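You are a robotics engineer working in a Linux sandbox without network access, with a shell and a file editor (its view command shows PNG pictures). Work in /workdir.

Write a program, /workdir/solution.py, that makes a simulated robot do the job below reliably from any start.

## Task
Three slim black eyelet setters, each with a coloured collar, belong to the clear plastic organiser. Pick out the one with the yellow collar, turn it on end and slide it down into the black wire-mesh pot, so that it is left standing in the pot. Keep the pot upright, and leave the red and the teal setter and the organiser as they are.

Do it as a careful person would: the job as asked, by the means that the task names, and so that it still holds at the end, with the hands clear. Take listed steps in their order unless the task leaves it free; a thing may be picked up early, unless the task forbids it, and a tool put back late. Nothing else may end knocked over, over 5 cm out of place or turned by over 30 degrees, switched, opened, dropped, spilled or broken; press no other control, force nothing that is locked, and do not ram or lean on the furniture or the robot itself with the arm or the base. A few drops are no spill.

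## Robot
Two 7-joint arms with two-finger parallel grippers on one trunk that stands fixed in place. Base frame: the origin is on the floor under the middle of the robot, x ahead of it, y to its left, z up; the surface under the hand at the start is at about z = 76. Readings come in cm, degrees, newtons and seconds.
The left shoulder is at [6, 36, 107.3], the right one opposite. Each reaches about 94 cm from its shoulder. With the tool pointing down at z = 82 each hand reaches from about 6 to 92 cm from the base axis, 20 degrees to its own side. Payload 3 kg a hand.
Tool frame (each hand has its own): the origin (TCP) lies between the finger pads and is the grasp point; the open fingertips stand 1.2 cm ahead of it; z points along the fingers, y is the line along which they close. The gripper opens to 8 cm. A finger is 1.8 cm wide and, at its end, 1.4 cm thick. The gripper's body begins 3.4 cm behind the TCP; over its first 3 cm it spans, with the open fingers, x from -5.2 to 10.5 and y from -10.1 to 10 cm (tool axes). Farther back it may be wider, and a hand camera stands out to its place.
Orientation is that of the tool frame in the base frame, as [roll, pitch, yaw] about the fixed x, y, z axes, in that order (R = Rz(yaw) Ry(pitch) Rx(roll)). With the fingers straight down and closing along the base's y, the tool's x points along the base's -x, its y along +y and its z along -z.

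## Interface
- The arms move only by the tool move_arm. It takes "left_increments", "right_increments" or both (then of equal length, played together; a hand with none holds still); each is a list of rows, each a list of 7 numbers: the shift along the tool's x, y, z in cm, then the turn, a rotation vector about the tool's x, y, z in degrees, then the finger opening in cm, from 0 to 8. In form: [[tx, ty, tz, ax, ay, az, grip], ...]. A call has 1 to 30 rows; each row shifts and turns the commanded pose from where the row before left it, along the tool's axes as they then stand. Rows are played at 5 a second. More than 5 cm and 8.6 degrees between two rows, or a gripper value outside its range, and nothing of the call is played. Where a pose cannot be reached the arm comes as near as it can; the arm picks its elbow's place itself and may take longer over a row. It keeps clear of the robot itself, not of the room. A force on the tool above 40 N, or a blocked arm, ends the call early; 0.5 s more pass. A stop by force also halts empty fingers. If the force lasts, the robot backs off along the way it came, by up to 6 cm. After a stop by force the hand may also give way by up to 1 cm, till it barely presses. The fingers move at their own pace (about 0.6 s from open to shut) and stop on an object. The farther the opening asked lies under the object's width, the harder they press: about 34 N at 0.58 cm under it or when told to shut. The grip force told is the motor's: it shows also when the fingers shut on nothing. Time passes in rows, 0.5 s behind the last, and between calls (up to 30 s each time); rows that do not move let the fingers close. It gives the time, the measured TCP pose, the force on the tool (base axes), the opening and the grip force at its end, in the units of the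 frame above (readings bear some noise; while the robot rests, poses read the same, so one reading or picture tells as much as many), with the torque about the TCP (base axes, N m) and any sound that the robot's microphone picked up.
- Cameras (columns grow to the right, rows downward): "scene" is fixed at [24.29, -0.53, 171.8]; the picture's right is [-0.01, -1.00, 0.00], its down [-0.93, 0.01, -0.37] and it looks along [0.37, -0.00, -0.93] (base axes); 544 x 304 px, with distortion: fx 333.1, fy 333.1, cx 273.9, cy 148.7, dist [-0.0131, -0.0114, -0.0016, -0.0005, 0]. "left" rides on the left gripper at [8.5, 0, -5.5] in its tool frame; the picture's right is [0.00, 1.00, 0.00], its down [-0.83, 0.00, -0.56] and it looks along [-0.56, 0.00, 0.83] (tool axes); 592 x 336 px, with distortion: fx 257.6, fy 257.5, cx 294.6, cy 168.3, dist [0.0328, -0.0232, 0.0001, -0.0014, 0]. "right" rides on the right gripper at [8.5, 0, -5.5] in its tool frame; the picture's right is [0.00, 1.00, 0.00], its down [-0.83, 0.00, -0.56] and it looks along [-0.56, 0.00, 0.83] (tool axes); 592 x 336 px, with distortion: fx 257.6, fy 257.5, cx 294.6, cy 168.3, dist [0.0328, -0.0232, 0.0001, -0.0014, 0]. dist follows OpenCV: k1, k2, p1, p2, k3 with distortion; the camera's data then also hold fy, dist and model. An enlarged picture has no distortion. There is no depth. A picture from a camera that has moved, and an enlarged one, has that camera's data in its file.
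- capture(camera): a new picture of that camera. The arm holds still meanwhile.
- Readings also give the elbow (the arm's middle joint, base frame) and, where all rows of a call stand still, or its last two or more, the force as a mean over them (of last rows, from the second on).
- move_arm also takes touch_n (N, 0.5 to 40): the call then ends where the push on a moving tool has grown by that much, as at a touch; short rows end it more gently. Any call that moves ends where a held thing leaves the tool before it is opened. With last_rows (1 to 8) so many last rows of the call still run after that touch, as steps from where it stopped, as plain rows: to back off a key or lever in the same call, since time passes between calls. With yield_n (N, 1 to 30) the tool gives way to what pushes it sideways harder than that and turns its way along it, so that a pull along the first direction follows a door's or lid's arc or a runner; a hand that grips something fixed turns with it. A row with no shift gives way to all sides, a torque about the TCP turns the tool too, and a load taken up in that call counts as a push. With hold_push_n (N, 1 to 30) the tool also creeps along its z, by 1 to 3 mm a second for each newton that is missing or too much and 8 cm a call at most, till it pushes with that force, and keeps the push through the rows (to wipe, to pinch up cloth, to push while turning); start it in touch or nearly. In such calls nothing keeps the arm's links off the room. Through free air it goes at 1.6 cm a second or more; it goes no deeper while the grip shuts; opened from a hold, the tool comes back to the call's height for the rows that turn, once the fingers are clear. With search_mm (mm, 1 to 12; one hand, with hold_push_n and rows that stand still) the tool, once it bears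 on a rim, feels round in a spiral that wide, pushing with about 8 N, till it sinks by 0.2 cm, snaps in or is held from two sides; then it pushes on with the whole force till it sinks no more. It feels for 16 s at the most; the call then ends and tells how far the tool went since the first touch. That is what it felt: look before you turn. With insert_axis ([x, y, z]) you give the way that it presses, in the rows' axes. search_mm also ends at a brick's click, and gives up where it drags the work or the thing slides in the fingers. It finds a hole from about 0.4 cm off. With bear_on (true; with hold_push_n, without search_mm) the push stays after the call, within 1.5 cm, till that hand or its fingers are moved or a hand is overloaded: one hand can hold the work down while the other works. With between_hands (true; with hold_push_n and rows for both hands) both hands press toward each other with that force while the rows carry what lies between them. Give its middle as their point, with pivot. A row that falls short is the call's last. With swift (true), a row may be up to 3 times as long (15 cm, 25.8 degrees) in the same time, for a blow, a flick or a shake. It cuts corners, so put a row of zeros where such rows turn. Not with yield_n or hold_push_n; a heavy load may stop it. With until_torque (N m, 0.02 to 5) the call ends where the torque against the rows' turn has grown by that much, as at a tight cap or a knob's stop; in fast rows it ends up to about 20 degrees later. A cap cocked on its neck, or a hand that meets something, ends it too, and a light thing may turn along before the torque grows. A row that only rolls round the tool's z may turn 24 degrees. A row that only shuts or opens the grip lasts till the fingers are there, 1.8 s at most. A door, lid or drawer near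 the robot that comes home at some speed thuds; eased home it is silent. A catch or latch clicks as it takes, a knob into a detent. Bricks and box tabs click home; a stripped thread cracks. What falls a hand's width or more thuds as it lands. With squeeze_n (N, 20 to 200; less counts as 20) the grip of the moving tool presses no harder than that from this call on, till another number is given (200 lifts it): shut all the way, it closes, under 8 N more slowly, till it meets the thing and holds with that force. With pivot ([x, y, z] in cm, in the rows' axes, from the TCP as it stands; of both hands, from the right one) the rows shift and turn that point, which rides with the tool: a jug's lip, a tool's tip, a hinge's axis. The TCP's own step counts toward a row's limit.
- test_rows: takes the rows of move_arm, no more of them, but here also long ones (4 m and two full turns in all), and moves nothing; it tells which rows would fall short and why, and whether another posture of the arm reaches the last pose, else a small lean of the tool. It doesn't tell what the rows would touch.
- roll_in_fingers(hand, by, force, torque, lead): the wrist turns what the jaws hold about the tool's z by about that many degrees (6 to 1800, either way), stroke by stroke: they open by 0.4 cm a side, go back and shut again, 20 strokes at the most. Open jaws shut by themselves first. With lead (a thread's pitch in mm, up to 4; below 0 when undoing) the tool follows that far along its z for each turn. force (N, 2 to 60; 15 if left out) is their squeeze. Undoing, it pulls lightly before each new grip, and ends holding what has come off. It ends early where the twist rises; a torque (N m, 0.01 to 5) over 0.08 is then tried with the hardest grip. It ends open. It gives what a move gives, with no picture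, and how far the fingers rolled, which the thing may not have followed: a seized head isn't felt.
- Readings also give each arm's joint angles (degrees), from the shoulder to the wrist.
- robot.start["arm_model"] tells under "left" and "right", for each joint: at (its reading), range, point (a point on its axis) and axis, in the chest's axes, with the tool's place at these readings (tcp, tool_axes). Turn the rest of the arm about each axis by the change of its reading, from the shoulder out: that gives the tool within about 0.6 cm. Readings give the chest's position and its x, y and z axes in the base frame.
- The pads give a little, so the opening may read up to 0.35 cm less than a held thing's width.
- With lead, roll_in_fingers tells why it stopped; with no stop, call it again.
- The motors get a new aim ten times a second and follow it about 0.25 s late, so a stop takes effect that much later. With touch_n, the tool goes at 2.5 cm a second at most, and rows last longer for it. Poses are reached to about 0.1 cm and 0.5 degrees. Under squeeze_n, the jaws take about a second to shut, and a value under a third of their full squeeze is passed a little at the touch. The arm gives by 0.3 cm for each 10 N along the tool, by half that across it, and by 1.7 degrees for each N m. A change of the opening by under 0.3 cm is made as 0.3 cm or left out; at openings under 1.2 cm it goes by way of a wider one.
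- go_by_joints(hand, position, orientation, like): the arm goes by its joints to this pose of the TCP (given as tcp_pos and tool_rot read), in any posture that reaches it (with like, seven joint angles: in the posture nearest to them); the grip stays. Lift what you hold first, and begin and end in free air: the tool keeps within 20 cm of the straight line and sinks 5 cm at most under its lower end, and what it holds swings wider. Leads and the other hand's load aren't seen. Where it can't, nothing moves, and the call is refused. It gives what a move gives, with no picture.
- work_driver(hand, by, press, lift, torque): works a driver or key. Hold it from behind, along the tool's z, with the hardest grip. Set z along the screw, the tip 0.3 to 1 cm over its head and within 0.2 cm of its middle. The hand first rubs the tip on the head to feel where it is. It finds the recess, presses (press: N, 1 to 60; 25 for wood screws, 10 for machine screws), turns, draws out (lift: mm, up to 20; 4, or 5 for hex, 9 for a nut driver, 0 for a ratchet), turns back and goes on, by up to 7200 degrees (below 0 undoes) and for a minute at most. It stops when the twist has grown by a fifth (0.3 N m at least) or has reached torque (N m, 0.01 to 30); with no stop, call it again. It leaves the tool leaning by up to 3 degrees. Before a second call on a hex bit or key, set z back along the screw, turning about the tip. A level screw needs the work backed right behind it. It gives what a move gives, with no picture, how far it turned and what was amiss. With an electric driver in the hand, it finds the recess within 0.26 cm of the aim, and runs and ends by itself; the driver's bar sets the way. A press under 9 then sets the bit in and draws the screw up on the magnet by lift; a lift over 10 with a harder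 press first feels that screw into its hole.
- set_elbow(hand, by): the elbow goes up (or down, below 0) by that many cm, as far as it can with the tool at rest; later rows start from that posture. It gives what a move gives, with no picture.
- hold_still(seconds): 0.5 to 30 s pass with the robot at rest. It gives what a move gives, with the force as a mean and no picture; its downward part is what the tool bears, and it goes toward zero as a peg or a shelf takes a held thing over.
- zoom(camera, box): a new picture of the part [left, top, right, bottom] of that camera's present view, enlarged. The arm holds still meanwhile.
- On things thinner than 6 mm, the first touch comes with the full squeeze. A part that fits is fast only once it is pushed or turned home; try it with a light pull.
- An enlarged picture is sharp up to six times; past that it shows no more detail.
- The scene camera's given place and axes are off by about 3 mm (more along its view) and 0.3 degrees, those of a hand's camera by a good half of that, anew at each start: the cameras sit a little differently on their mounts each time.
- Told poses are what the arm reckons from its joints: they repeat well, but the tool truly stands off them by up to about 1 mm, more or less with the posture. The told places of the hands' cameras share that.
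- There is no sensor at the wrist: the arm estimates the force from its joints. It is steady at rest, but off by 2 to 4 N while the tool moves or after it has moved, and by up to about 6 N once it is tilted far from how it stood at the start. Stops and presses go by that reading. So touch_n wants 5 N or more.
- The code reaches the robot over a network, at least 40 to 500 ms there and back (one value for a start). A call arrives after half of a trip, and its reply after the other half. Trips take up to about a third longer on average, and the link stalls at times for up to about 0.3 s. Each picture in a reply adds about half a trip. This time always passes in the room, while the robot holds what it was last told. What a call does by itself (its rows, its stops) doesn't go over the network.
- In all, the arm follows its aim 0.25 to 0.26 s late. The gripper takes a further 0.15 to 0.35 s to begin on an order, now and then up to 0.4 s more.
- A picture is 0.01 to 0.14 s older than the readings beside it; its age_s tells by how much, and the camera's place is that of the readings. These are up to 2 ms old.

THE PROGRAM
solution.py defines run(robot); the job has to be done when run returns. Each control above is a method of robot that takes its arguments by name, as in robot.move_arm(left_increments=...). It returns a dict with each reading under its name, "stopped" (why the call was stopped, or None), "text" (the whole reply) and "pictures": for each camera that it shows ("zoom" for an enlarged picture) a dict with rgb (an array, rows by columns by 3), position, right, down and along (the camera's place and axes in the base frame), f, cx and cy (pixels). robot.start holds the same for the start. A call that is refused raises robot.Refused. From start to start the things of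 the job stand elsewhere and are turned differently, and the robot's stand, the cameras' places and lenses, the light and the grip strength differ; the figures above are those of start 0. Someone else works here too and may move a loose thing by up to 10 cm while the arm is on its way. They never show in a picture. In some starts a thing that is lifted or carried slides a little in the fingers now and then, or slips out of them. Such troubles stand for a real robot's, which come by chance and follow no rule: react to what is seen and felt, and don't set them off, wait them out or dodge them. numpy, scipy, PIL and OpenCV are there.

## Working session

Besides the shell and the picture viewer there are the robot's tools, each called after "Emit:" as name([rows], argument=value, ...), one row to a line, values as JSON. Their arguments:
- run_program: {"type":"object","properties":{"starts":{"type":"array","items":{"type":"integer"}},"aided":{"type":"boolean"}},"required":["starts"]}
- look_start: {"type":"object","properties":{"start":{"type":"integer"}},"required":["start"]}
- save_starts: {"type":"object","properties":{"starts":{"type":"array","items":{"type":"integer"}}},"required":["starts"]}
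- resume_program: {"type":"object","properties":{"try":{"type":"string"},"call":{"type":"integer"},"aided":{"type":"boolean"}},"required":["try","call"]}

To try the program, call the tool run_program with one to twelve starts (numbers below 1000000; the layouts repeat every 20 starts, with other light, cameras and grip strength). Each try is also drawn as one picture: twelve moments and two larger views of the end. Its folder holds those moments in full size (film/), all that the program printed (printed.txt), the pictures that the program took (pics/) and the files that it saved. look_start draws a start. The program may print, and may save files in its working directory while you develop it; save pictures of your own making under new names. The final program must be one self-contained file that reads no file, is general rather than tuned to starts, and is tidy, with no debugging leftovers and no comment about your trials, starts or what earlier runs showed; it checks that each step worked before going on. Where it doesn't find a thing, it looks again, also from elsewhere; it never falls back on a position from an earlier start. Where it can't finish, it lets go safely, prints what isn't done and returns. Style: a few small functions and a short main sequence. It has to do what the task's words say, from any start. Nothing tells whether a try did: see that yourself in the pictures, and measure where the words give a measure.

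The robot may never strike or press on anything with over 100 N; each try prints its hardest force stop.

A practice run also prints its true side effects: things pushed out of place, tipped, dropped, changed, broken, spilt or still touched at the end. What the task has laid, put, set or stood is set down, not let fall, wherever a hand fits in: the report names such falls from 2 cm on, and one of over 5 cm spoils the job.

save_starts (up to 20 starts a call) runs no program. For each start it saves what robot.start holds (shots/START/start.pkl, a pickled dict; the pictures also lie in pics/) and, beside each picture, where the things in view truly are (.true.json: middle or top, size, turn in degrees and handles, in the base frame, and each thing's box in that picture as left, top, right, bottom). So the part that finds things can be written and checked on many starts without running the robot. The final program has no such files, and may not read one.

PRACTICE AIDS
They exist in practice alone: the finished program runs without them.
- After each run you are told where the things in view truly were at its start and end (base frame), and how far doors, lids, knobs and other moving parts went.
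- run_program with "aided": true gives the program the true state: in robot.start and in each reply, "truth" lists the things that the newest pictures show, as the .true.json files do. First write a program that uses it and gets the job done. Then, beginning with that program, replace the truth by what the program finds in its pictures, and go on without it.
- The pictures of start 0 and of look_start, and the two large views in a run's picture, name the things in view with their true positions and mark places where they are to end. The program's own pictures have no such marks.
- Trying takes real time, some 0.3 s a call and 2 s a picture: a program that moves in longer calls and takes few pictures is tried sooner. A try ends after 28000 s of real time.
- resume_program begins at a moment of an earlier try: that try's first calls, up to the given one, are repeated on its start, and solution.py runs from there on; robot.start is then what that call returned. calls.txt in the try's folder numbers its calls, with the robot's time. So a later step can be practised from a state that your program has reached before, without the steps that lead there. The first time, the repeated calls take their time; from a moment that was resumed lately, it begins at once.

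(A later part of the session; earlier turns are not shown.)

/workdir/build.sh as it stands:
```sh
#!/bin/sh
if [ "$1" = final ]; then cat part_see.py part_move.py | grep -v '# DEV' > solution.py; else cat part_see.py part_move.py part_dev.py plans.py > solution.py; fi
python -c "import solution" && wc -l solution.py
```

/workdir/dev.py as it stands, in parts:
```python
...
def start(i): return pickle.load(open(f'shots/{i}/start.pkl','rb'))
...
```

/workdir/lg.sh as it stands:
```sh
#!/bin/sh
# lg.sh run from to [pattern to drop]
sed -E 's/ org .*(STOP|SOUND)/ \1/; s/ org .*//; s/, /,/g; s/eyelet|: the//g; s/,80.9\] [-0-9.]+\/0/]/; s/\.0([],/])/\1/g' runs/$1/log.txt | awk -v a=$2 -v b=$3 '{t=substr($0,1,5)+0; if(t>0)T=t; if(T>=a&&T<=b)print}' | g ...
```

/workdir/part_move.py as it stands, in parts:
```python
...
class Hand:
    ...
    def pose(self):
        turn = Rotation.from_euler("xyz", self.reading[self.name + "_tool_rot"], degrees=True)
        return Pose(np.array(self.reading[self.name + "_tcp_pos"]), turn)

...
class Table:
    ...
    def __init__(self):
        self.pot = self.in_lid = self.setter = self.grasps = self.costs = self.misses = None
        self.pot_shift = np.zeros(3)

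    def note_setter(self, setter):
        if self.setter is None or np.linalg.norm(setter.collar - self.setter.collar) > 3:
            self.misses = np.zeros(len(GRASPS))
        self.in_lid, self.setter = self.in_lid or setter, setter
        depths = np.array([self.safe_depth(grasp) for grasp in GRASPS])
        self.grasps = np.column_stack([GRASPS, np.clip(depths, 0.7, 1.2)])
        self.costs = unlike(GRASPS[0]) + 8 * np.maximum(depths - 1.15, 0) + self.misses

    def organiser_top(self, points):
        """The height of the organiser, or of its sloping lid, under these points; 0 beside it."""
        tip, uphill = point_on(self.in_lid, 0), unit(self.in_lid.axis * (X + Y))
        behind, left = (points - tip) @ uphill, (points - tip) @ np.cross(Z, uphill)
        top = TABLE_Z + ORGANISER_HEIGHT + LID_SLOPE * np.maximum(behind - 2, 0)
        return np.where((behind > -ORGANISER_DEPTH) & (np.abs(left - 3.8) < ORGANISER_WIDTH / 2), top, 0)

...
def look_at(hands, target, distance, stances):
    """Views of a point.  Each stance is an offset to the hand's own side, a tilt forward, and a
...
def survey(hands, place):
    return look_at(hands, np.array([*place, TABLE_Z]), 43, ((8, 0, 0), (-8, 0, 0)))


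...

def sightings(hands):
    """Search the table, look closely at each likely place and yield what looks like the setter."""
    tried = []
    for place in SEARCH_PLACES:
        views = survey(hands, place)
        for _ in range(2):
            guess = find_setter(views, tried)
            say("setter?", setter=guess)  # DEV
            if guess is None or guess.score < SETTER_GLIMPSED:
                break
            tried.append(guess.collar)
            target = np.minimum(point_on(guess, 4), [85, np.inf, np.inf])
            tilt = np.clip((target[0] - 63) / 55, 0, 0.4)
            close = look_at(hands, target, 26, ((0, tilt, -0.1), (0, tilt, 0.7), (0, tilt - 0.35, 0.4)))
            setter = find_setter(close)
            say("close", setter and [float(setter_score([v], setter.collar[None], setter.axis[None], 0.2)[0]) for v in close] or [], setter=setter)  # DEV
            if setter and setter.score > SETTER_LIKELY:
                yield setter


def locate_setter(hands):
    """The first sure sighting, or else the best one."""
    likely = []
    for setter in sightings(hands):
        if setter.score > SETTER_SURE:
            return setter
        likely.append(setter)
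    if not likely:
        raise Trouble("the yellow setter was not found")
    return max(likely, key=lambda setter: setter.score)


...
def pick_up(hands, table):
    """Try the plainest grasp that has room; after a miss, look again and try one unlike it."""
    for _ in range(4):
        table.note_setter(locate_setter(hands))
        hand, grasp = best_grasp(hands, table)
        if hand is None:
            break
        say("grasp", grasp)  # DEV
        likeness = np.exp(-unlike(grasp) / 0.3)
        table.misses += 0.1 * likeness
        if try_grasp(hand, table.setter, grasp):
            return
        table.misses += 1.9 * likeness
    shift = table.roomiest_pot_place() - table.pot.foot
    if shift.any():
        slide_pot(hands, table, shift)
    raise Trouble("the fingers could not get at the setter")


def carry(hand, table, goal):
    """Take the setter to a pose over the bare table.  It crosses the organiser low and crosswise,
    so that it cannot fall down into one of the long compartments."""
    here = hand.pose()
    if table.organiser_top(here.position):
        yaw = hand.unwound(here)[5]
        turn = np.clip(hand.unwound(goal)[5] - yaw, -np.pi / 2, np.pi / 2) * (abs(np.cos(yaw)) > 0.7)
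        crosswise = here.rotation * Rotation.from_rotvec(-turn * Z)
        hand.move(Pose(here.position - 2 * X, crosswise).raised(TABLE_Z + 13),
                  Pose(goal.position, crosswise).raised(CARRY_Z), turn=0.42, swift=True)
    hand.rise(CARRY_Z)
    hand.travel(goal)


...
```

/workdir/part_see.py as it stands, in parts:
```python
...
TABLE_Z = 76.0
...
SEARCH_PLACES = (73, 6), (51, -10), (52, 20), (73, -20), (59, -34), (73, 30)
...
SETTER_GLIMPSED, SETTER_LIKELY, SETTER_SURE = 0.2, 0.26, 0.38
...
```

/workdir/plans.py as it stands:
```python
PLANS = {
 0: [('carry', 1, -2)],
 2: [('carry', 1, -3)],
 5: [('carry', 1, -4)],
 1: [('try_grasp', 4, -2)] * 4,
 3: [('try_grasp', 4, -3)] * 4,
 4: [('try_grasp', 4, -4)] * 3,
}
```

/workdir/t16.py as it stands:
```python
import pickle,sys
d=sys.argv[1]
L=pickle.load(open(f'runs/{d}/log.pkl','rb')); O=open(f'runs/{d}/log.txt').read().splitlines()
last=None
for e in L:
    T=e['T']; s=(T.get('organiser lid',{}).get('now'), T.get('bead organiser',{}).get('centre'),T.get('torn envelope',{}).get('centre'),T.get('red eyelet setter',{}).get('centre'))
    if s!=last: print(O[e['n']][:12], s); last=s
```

```bash
cd /workdir && ./lg.sh 025_start52 255 300 | head -30; cat sheet.py
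```

```text
255.7 r move [30.5,-3.5,98.9] err 0.11 0.4 w 8.0 yell[46.4,-15.4,76.7] -133/90 tool[32.8,-7.4]
255.7 r look [30.5,-3.5,98.9] w 8.0 yell[46.4,-15.4,76.7] -133/90 tool[32.8,-7.4]
256.8 r move [30.3,-7.5,98.9] err 0.11 0.5 w 8.0 yell[46.4,-15.4,76.7] -133/90 tool[32.8,-7.4]
256.8 r look [30.3,-7.5,98.9] w 8.0 yell[46.4,-15.4,76.7] -133/90 tool[32.8,-7.4]
257.8 r move [30.4,-11.5,98.9] err 0.05 0.3 w 8.0 yell[46.4,-15.4,76.7] -133/90 tool[32.8,-7.4]
257.8 r look [30.4,-11.5,98.9] w 8.0 yell[46.4,-15.4,76.7] -133/90 tool[32.8,-7.4]
      verify [] [] pot [33.3,-7.6] score 0.89 ERR 0.54
258.9 r move [30.4,-11.5,100] err 0.06 0.2 w 8.0 yell[46.4,-15.4,76.7] -133/90 tool[32.8,-7.4]
261.3 r move [40.1,-40,106] err 0.09 0.2 w 8.0 yell[46.4,-15.4,76.7] -133/90 tool[32.8,-7.4]
263.5 l move [57.4,14,106.2] err 0.04 0.1 w 8.0 yell[46.4,-15.4,76.7] -133/90 tool[32.8,-7.4]
263.5 l look [57.4,14,106.2] w 8.0 yell[46.4,-15.4,76.7] -133/90 tool[32.8,-7.4]
265.3 l move [57.4,-2,106.3] err 0.13 0.1 w 8.0 yell[46.4,-15.4,76.7] -133/90 tool[32.8,-7.4]
265.3 l look [57.4,-2,106.3] w 8.0 yell[46.4,-15.4,76.7] -133/90 tool[32.8,-7.4]
      setter?  mid [63.3,20.9,79.3] ax [-0.4,-0.53,0.74] score 0.24 ERR ax -24.25 lat 31.93
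269.3 l move [57.4,19.6,94.8] err 0.15 0.4 w 8.0 yell[46.4,-15.4,76.7] -133/90 tool[32.8,-7.4]
269.3 l look [57.4,19.6,94.8] w 8.0 yell[46.4,-15.4,76.7] -133/90 tool[32.8,-7.4]
272.2 l move [59.6,31.8,95.1] err 0.12 0.2 w 8.0 yell[46.4,-15.4,76.7] -133/90 tool[32.8,-7.4]
272.2 l look [59.6,31.8,95.1] w 8.0 yell[46.4,-15.4,76.7] -133/90 tool[32.8,-7.4]
273.8 l move [63.8,26.8,95.1] err 0.11 0.5 w 8.0 yell[46.4,-15.4,76.7] -133/90 tool[32.8,-7.4]
273.8 l look [63.8,26.8,95.1] w 8.0 yell[46.4,-15.4,76.7] -133/90 tool[32.8,-7.4]
      close [0,0.43,0.57] mid [46.5,-15.5,76.7] ax [0.78,-0.62,0] score 0.33 ERR ax 0.18 lat 0.02
      setter?  mid [60.4,3,80.5] ax [-0.17,-0.15,0.97] score 0.18 ERR ax -1.47 lat 23.33
282.4 l move [63.8,26.7,100] err 0.12 0.2 w 8.0 yell[46.4,-15.4,76.7] -133/90 tool[32.8,-7.4]
284.6 l move [40,40.1,106] err 0.13 0.5 w 8.0 yell[46.4,-15.4,76.7] -133/90 tool[32.8,-7.4]
286.3 r move [35.4,-18,106.2] err 0.06 0.2 w 8.0 yell[46.4,-15.4,76.7] -133/90 tool[32.8,-7.4]
286.3 r look [35.4,-18,106.2] w 8.0 yell[46.4,-15.4,76.7] -133/90 tool[32.8,-7.4]
287.9 r move [35.4,-2,106.3] err 0.10 0.2 w 8.0 yell[46.4,-15.4,76.7] -133/90 tool[32.8,-7.4]
287.9 r look [35.4,-2,106.3] w 8.0 yell[46.4,-15.4,76.7] -133/90 tool[32.8,-7.4]
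      setter?  mid [46.6,-15.7,77.5] ax [0.7,-0.71,0.07] score 0.48 ERR ax 0.40 lat 0.74
291.6 r move [40.2,-13.7,94.9] err 0.16 0.3 w 8.0 yell[46.4,-15.4,76.7] -133/90 tool[32.8,-7.4]
import cv2,glob,numpy as np,sys,os
d=sys.argv[1]; a=int(sys.argv[2]) if len(sys.argv)>2 else 0; b=int(sys.argv[3]) if len(sys.argv)>3 else 999
fs=sorted(f for f in glob.glob(d+'/pics/*.png') if not os.path.basename(f).startswith('000'))
print(len(fs)); fs=fs[a:b]
ims=[]
for f in fs:
    im=cv2.resize(cv2.imread(f),(592,336)); cv2.putText(im,os.path.basename(f),(5,15),0,.5,(0,255,0),1); ims.append(im)
while len(ims)%3: ims.append(ims[0]*0)
cv2.imwrite('/workdir/v/a.png',np.vstack([np.hstack(ims[i:i+3]) for i in range(0,len(ims),3)]))
```

```bash
cd /workdir && grep -A12 "close" runs/025_start63/log.txt | cut -c1-170 | head -16; python t16.py 025_start63; for s in 56; do d=025_start$s; echo "== $d"; grep -E "FORCED|grasp|fingers \[|force on the tool|held thing|TROUBLE|slide|clear|close|NOREACH" runs/$d/log.txt | sed -E 's/ org .*STOP.*/ STOP/; s/ org .*//; s/ STOP.*/ STOP/; s/, /,/g; s/,80.9\] [-0-9.]+\/0/]/; s/\.0([],/])/\1/g' | cut -c1-130 | uniq; done
```

```text
      close [0.65, 0.62, 0.61] mid [81.2, 6.0, 83.8] ax [0.85, 0.02, 0.52] score 0.63 ERR ax -0.34 lat 0.16
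      clear 90
      grasp [5.0, 0.0, 0.0, 1.0, 1.07]
 48.3 l move [77.6, 6.0, 95.0] err 0.12 0.4 w 2.35 yell[81.5, 6.2, 84.0] -90.0/57 tool[46.5, -18.4, 80.9] 77.0/0 org [70.1, 10.0]-90.0
 49.7 l move [77.5, 5.9, 92.1] err 0.12 0.2 w 2.35 yell[81.5, 6.2, 84.0] -90.0/57 tool[46.5, -18.4, 80.9] 77.0/0 org [70.1, 10.0]-90.0
 49.7 l look [77.5, 5.9, 92.1] w 2.35 yell[81.5, 6.2, 84.0] -90.0/57 tool[46.5, -18.4, 80.9] 77.0/0 org [70.1, 10.0]-90.0
      inspect  mid [81.5, 6.1, 83.6] ax [0.84, 0.02, 0.54] score 0.75 ERR ax -0.17 lat 0.34
 53.4 l move [79.2, 6.1, 88.6] err 0.09 0.2 w 2.35 yell[81.5, 6.2, 84.0] -90.0/57 tool[46.5, -18.4, 80.9] 77.0/0 org [70.1, 10.0]-90.0
 58.1 l move [81.0, 6.1, 84.9] err 0.03 0.6 w 2.35 yell[81.5, 6.2, 84.0] -90.0/57 tool[46.5, -18.4, 80.9] 77.0/0 org [70.1, 10.0]-90.0
 60.5 l fingers [81.0, 6.1, 84.9] w 0.89 yell[81.4, 6.1, 84.0] -91.0/57 tool[46.5, -18.4, 80.9] 77.0/0 org [70.0, 10.0]-90.0
 62.1 l move [81.0, 6.2, 89.9] err 0.07 0.0 w 0.89 yell[81.4, 6.1, 89.0] -91.0/57 tool[46.5, -18.4, 80.9] 77.0/0 org [70.0, 10.0]-90.0
 66.0 l move [45.8, 6.9, 96.0] err 0.12 0.0 w 0.89 yell[46.2, 6.9, 95.0] -180.0/83 tool[46.5, -18.4, 80.9] 77.0/0 org [70.0, 10.0]-90.0
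 68.7 l move [45.8, 7.0, 96.1] err 0.04 0.3 w 0.89 yell[45.8, 6.3, 95.3] 178.0/44 tool[46.5, -18.4, 80.9] 77.0/0 org [70.0, 10.0]-90.0
  0.0 l look (None, [70.1, 10.0, 78.7], [64.7, 21.0, 78.2], None)
 34.6 l look (144.1, [70.1, 10.0, 78.7], [64.7, 21.0, 78.2], None)
 38.4 l look (144.1, [70.1, 10.0, 78.7], [64.7, 21.0, 78.2], [82.4, 20.9, 84.2])
 71.8 r look (144.8, [70.0, 10.0, 78.7], [64.7, 21.0, 78.2], [82.3, 20.8, 84.1])
== 025_start56
      close [0.81,0.69,0.85] mid [81.6,6.5,83.9] ax [0.85,0.01,0.53] score 0.78 ERR ax 0.01 lat 0.29
      clear 91
      grasp [5,0,0,1,0.99]
 48.1 l fingers [81.4,6.4,84.8] w 0.91 yell[81.5,6.4,84] -90/57 tool[41.3,-17.5]
 66.8 r fingers [46.3,1.9,99.7] w 1.3 yell[46.2,6.9,95.2] 180/48 tool[41.3,-17.5]
 68.4 l fingers [46.3,7.3,96] w 3.98 yell[46.2,6.9,95.1] 180/47 tool[41.3,-17.5]
 75.8 r move [46.3,1.9,101.2] err 0.45 12.1 w 0.0 yell[46.3,1.4,76.8] 180/89 tool[41.3,-17.5] STOP
      TROUBLE the setter slipped out of the fingers
      close [0.41,0.06,0.06] mid [67.7,21.2,79.1] ax [-0.56,-0.54,0.62] score 0.18 ERR ax -21.17 lat 19.92
      close [0.16,0.15,0.16] mid [73.1,-2,77.1] ax [-0.69,0.71,0.14] score 0.16 ERR ax -20.86 lat 16.99
      close [0.87,0.69,0.75] mid [46.4,1.7,76.7] ax [-0.01,-1,0] score 0.77 ERR ax -0.15 lat 0.04
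      clear 106
      grasp [5,0,0,1,0.7]
164.0 l fingers [46.5,1.4,77.5] w 0.9 yell[46.4,1.5,76.7] 179/90 tool[41.3,-17.5]
181.4 r fingers [46.3,1.9,100] w 1.3 yell[46.2,6.8,95.1] 179/46 tool[41.3,-17.5]
183.0 l fingers [46.2,7.3,95.7] w 3.99 yell[46.2,6.8,95.1] 179/46 tool[41.3,-17.5]
192.6 r move [43.8,-13.2,100.7] err 4.72 1.5 w 0.0 yell[46.7,-14.4,76.7] 20/90 tool[41.3,-17.5] STOP
      TROUBLE the setter slipped out of the fingers
      close [0,0.32,0.47] mid [47,-13.8,76.7] ax [0.37,-0.93,0] score 0.26 ERR ax -0.39 lat 0.26
      close [0,0.35,0.46] mid [47.2,-13.8,76.7] ax [0.39,-0.92,0] score 0.27 ERR ax -0.34 lat 0.42
      close [0.52,0.49,0.34] mid [47.2,-14.5,76.7] ax [0.33,-0.95,0] score 0.45 ERR ax 0.31 lat 0.22
      clear 0
      slide [0,-11,0] pot [41.6,-17.7] score 0.67 ERR 0.35
276.3 r fingers [41.6,-13.8,85.7] w 0.45 yell[46.9,-14.3,76.7] 19/90 tool[41.6,-17.5]
282.6 r fingers [41.6,-24.8,85.8] w 2.56 yell[46.9,-14.3,76.7] 19/90 tool[41.6,-28.4]
      TROUBLE the fingers could not get at the setter
      close [0,0.43,0.64] mid [47.2,-11.4,77.4] ax [0.48,0.68,0.56] score 0.36 ERR ax 2.45 lat 1.66
      close [0,0.51,0.51] mid [47.2,-10.9,78.1] ax [0.41,0.55,0.72] score 0.34 ERR ax 2.99 lat 2.12
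      close [0.55,0.62,0.62] mid [47.2,-14.5,76.7] ax [0.33,-0.95,0] score 0.60 ERR ax 0.26 lat 0.22
      clear 73
      grasp [5,0,0,1,0.7]
368.5 r fingers [47.2,-14.9,77.3] w 0.91 yell[47,-14.3,76.7] 19/90 tool[41.6,-28.4]
371.6 r move [47.3,-14.9,90.7] err 4.34 0.0 w 0.0 yell[47,-14.4,76.7] 19/90 tool[41.6,-28.4] STOP
      TROUBLE the setter slipped out of the fingers
      close [0.02,0.39,0.49] mid [47.3,-14,76.7] ax [0.39,-0.92,0] score 0.30 ERR ax -0.25 lat 0.45
      close [0.55,0.59,0.64] mid [47.3,-14.5,76.7] ax [0.33,-0.94,0] score 0.60 ERR ax 0.23 lat 0.21
      clear 65
      grasp [5,0,0,1,0.7]
449.8 r fingers [47.3,-14.9,77.4] w 0.91 yell[47.1,-14.3,76.7] 19/90 tool[41.6,-28.4]
451.2 r move [47.2,-14.9,82.3] err 0.11 0.4 w 0.0 yell[47.2,-14.6,76.7] 19/90 tool[41.6,-28.4] STOP
      TROUBLE the setter slipped out of the fingers
      close [0,0.43,0.61] mid [47.4,-11.7,77.4] ax [0.46,0.7,0.55] score 0.35 ERR ax 2.54 lat 1.61
      close [0,0.5,0.52] mid [47.5,-11.3,78.1] ax [0.41,0.56,0.72] score 0.34 ERR ax 3.01 lat 2.06
      close [0.55,0.53,0.66] mid [47.4,-14.8,76.7] ax [0.33,-0.95,0] score 0.58 ERR ax 0.28 lat 0.11
      clear 63
      grasp [5,0,0,1,0.7]
537.4 r fingers [47.4,-15.1,77.4] w 0.91 yell[47.2,-14.6,76.7] 19/90 tool[41.6,-28.4]
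551.5 r move [46.2,3,77.4] err 1.71 0.2 w 0.91 yell[46.2,2.5,76.7] -180/90 tool[41.6,-28.4] STOP
553.2 r fingers [46.1,3,77.4] w 3.02 yell[46.1,2.4,76.7] -180/90 tool[41.6,-28.4]
      close [0.19,0.13,0.14] mid [71.6,-3.3,77.7] ax [-0.96,-0.28,-0.03] score 0.16 ERR ax -22.96 lat 12.61
      close [0.26,0.24,0.08] mid [63.4,6.8,79.5] ax [-0.36,0.89,0.27] score 0.19 ERR ax -1.57 lat 18.04
      close [0.74,0.65,0.7] mid [46.1,2.7,76.7] ax [-0.01,1,0] score 0.70 ERR ax 0.27 lat 0.01
      clear 120
      grasp [5,0,0,1,0.7]
653.4 l fingers [45.8,3,77.4] w 0.91 yell[45.9,2.4,76.7] -179/90 tool[41.6,-28.4]
654.8 l move [45.8,3,82.4] err 0.03 0.1 w 0.0 yell[46,2.5,76.7] -178/90 tool[41.6,-28.4] STOP
      TROUBLE the setter slipped out of the fingers
      close [0.16,0.2,0.21] mid [76.5,-1.7,78.7] ax [-0.16,0.88,0.46] score 0.19 ERR ax -7.63 lat 29.89
      close [0.25,0.26,0.08] mid [63.7,6.8,79.1] ax [-0.38,0.87,0.31] score 0.20 ERR ax -2.19 lat 18.22
      close [0.74,0.65,0.67] mid [46,2.8,76.7] ax [-0.05,1,0] score 0.69 ERR ax 0.29 lat 0.03
      clear 120
      grasp [5,0,0,1,0.7]
748.5 l fingers [46,3.2,77.4] w 0.91 yell[46.1,2.5,76.7] -177/90 tool[41.6,-28.4]
749.9 l move [46,3.2,82.4] err 0.07 0.1 w 0.0 yell[46,2.8,76.7] -178/90 tool[41.6,-28.4] STOP
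      TROUBLE the setter slipped out of the fingers
      close [0.22,0.02,0.17] mid [68.4,3.3,77.8] ax [0.99,-0.04,0.15] score 0.14 ERR ax 22.30 lat 2.72
      close [0,0.13,0.5] mid [47.2,2.5,79] ax [0.27,0.75,0.6] score 0.21 ERR ax 1.44 lat 2.18
      close [0.72,0.62,0.69] mid [46,3,76.7] ax [-0.06,1,0] score 0.68 ERR ax 0.24 lat 0.02
      clear 120
      grasp [5,0,0,1,0.7]
850.0 l fingers [45.7,3.3,77.3] w 0.91 yell[45.7,2.7,76.7] -177/90 tool[41.6,-28.4]
871.3 r fingers [46.1,0,99.7] w 1.31 yell[46.2,5.1,94.9] 50/46 tool[41.6,-28.4]
872.9 l fingers [46.2,5.1,95.8] w 4.0 yell[46.2,5,94.7] 51/45 tool[41.6,-28.4]
893.4 r move [43.6,-28.6,88.1] err 2.43 0.3 w 1.27 yell[42.9,-28.5,81] 60/6 tool[41.6,-28.4] STOP
894.8 r fingers [43.5,-28.5,88.1] w 2.57 yell[43.5,-28.3,81] 63/12 tool[41.6,-28.4]
      slide [-0.02,11.01,-0] pot [42,-28.7] score 0.81 ERR 0.50
920.8 r fingers [42,-24.8,85.7] w 0.49 yell[43.6,-28.4,81] 55/14 tool[42,-28.6]
927.1 r fingers [42,-13.8,85.8] w 2.6 yell[43.6,-17.3,81] 55/14 tool[41.9,-17.5]
```

```bash
cd /workdir && ls runs/013_start24; cat runs/013_start24/printed.txt; tail -22 runs/014_start33/log.txt | grep -v look | cut -c1-230; grep -l -i "fall\|fell" runs/*/*.txt | head
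```

```text
calls.txt
film
film.png
log.pkl
log.txt
pics
printed.txt
solution.py
Looking afresh: the setter slipped out of the fingers
Done.
 71.4 r move [52.1, -13.6, 100.3] err 0.03 0.3 w 1.3 yell[51.5, -13.6, 93.5] -180.0/6 tool[50.9, -13.3, 80.9] 151.0/0 org [75.0, 10.0]-90.0
      held [11.43, 0.0, 0.02, -0.1] mid [51.2, -13.7, 93.6] ax [0.12, 0.0, 0.99] score 1.31 ERR ax 0.03 lat 0.29
      over  pot [50.8, -13.4] score 0.88 ERR 0.18
 75.8 r move [52.3, -13.4, 93.2] err 3.44 0.6 w 0.0 yell[54.1, -13.2, 81.2] 172.0/2 tool[51.1, -13.3, 80.9] 151.0/0 org [75.0, 10.0]-90.0 STOP stopped in row 15 (right hand): the held thing left the tool; the commanded pose is now
      TROUBLE the setter slipped out of the fingers
 79.5 l move [39.9, 40.0, 106.0] err 0.08 0.5 w 4.0 yell[54.1, -13.2, 81.2] 172.0/1 tool[51.1, -13.3, 80.9] 151.0/0 org [75.0, 10.0]-90.0
 81.0 r move [52.3, -13.4, 100.0] err 0.02 0.0 w 0.0 yell[54.1, -13.2, 81.2] 172.0/1 tool[51.1, -13.3, 80.9] 151.0/0 org [75.0, 10.0]-90.0
 82.8 r move [35.4, -18.0, 106.1] err 0.07 0.2 w 8.0 yell[54.1, -13.2, 81.2] 172.0/1 tool[51.1, -13.3, 80.9] 151.0/0
 85.5 r move [35.4, -2.1, 106.4] err 0.21 0.2 w 8.0 yell[54.1, -13.2, 81.2] 172.0/1 tool[51.1, -13.3, 80.9] 151.0/0
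      pot?  pot [50.7, -13.5] score 1.02 ERR 0.44
 89.5 r move [47.9, -9.4, 98.8] err 0.17 0.4 w 8.0 yell[54.1, -13.2, 81.2] 172.0/1 tool[51.1, -13.3, 80.9] 151.0/0 org [75.0, 10.0]-90.0
 91.0 r move [48.0, -13.5, 98.9] err 0.04 0.2 w 8.0 yell[54.1, -13.2, 81.2] 172.0/1 tool[51.1, -13.3, 80.9] 151.0/0 org [75.0, 10.0]-90.0
 92.5 r move [47.9, -17.6, 98.9] err 0.06 0.3 w 8.0 yell[54.1, -13.2, 81.2] 172.0/1 tool[51.1, -13.3, 80.9] 151.0/0 org [75.0, 10.0]-90.0
      verify [[3.3, 0.09, 0.13], [2.92, 0.01, 1.05]] [[1.0, 1.0, 1.0], [1.0, 1.0, 1.0]] pot [51.0, -13.4] score 0.85 ERR 0.15
 94.8 r move [48.0, -17.6, 100.0] err 0.11 0.1 w 8.0 yell[54.1, -13.2, 81.2] 172.0/1 tool[51.1, -13.3, 80.9] 151.0/0 org [75.0, 10.0]-90.0
 96.8 r move [40.0, -40.0, 105.9] err 0.14 0.4 w 8.0 yell[54.1, -13.2, 81.2] 172.0/1 tool[51.1, -13.3, 80.9] 151.0/0
runs/008_start14/log.txt
runs/008_start2/log.txt
runs/014_start34/log.txt
runs/019_start41/log.txt
runs/020_start41/log.txt
runs/020_start61/log.txt
runs/020_start74/log.txt
```

```bash
cd /workdir && python - <<'E'
s=open('part_move.py').read()
def rep(a,b):
    global s
    assert s.count(a)==1,a
    s=s.replace(a,b)
rep('''def sightings(hands):
    """Search the table, look closely at each likely place and yield what looks like the setter."""
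    tried = []
    for place in SEARCH_PLACES:
''','''def sightings(hands, start):
    """Search the table outward from a place, look closely at each likely spot and yield what
    looks like the setter."""
    tried = []
    for place in sorted(SEARCH_PLACES, key=lambda place: np.linalg.norm(start[:2] - place)):
''')
rep("if setter and setter.score > SETTER_LIKELY:\n                yield","if setter and setter.score > SETTER_LIKELY and np.linalg.norm(setter.collar - target) < 12:\n                yield")
rep("def locate_setter(hands):","def locate_setter(hands, start):")
rep("for setter in sightings(hands):","for setter in sightings(hands, start):")
rep("table.note_setter(locate_setter(hands))","table.note_setter(locate_setter(hands, table.whereabouts))")
rep("        self.pot_shift = np.zeros(3)\n","        self.pot_shift, self.whereabouts = np.zeros(3), np.array(SEARCH_PLACES[0])\n")
rep("        self.in_lid, self.setter = self.in_lid or setter, setter\n","        self.in_lid, self.setter, self.whereabouts = self.in_lid or setter, setter, setter.collar\n")
rep('''    here = hand.pose()
    if table.organiser_top(here.position):''','''    here, table.whereabouts = hand.pose(), goal.position
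    if table.organiser_top(here.position):''')
open('part_move.py','w').write(s)
E
echo "PLANS = {}" > plans.py; ./build.sh; grep -n "fell\|fall" runs/020_start74/log.txt | cut -c1-260; grep -c NOREACH runs/025*/log.txt; grep -hE "err [1-9]" runs/025*/log.txt | grep -v STOP | cut -c1-120 | head
```

```text
797 solution.py
31:      NOREACH left left hand would fall short: row 3 (row 3: the arm is stretched; short by 1.1 cm and 0.0 degrees; no clear posture reaches the last pose from here)
34:      NOREACH right right hand would fall short: row 5 (row 5: the arm is stretched; short by 2.3 cm and 0.0 degrees; no clear posture reaches the last pose from here)
runs/025_start52/log.txt:0
runs/025_start55/log.txt:0
runs/025_start56/log.txt:0
runs/025_start57/log.txt:0
runs/025_start58/log.txt:0
runs/025_start59/log.txt:0
runs/025_start60/log.txt:0
runs/025_start62/log.txt:0
runs/025_start63/log.txt:0
runs/025_start64/log.txt:0
runs/025_start65/log.txt:0
runs/025_start66/log.txt:0
195.7 r move [22.8, -29.6, 104.9] err 8.77 8.4 w 7.96 yell[44.5, -6.4, 76.7] 38.0/90 tool[32.9, -28.4, 80.9] 79.0/0
196.8 r move [22.6, -29.4, 104.9] err 10.80 8.3 w 7.96 yell[44.5, -6.4, 76.7] 38.0/90 tool[32.9, -28.4, 80.9] 79.0/0
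271.9 r move [21.6, -29.1, 105.2] err 8.72 16.7 w 8.0 yell[42.0, 2.7, 76.7] 178.0/90 tool[32.9, -28.4, 80.9] 79.0/0
362.4 r move [22.8, -37.3, 106.0] err 5.92 0.5 w 8.0 yell[43.9, 3.7, 76.7] -34.0/90 tool[32.9, -28.4, 80.9] 79.0/0
452.0 r move [22.8, -37.1, 106.1] err 5.93 0.2 w 8.0 yell[43.6, 3.2, 76.7] 65.0/90 tool[32.9, -28.4, 80.9] 79.0/0
453.8 r move [22.0, -35.4, 106.1] err 16.01 0.1 w 8.0 yell[43.6, 3.2, 76.7] 65.0/90 tool[32.9, -28.4, 80.9] 79.0/0
548.1 r move [23.3, -33.5, 103.9] err 7.48 1.6 w 7.96 yell[34.6, -28.1, 81.0] 90.0/14 tool[32.9, -28.4, 80.9] 79.0/0
576.9 r move [22.3, -32.5, 104.9] err 6.61 0.2 w 8.0 yell[43.8, -21.8, 81.0] 63.0/14 tool[42.2, -22.5, 80.9] 77.0/0
```

```bash
cd /workdir && python - <<'E'
s=open('part_move.py').read()
a="    return look_at(hands, np.array([*place, TABLE_Z]), 43, ((8, 0, 0), (-8, 0, 0)))"
assert a in s
s=s.replace(a,"    return look_at(hands, np.array([max(place[0], 42), place[1], TABLE_Z]), 43, ((8, 0, 0), (-8, 0, 0)))")
open('part_move.py','w').write(s)
E
./build.sh
```

```text
797 solution.py
```

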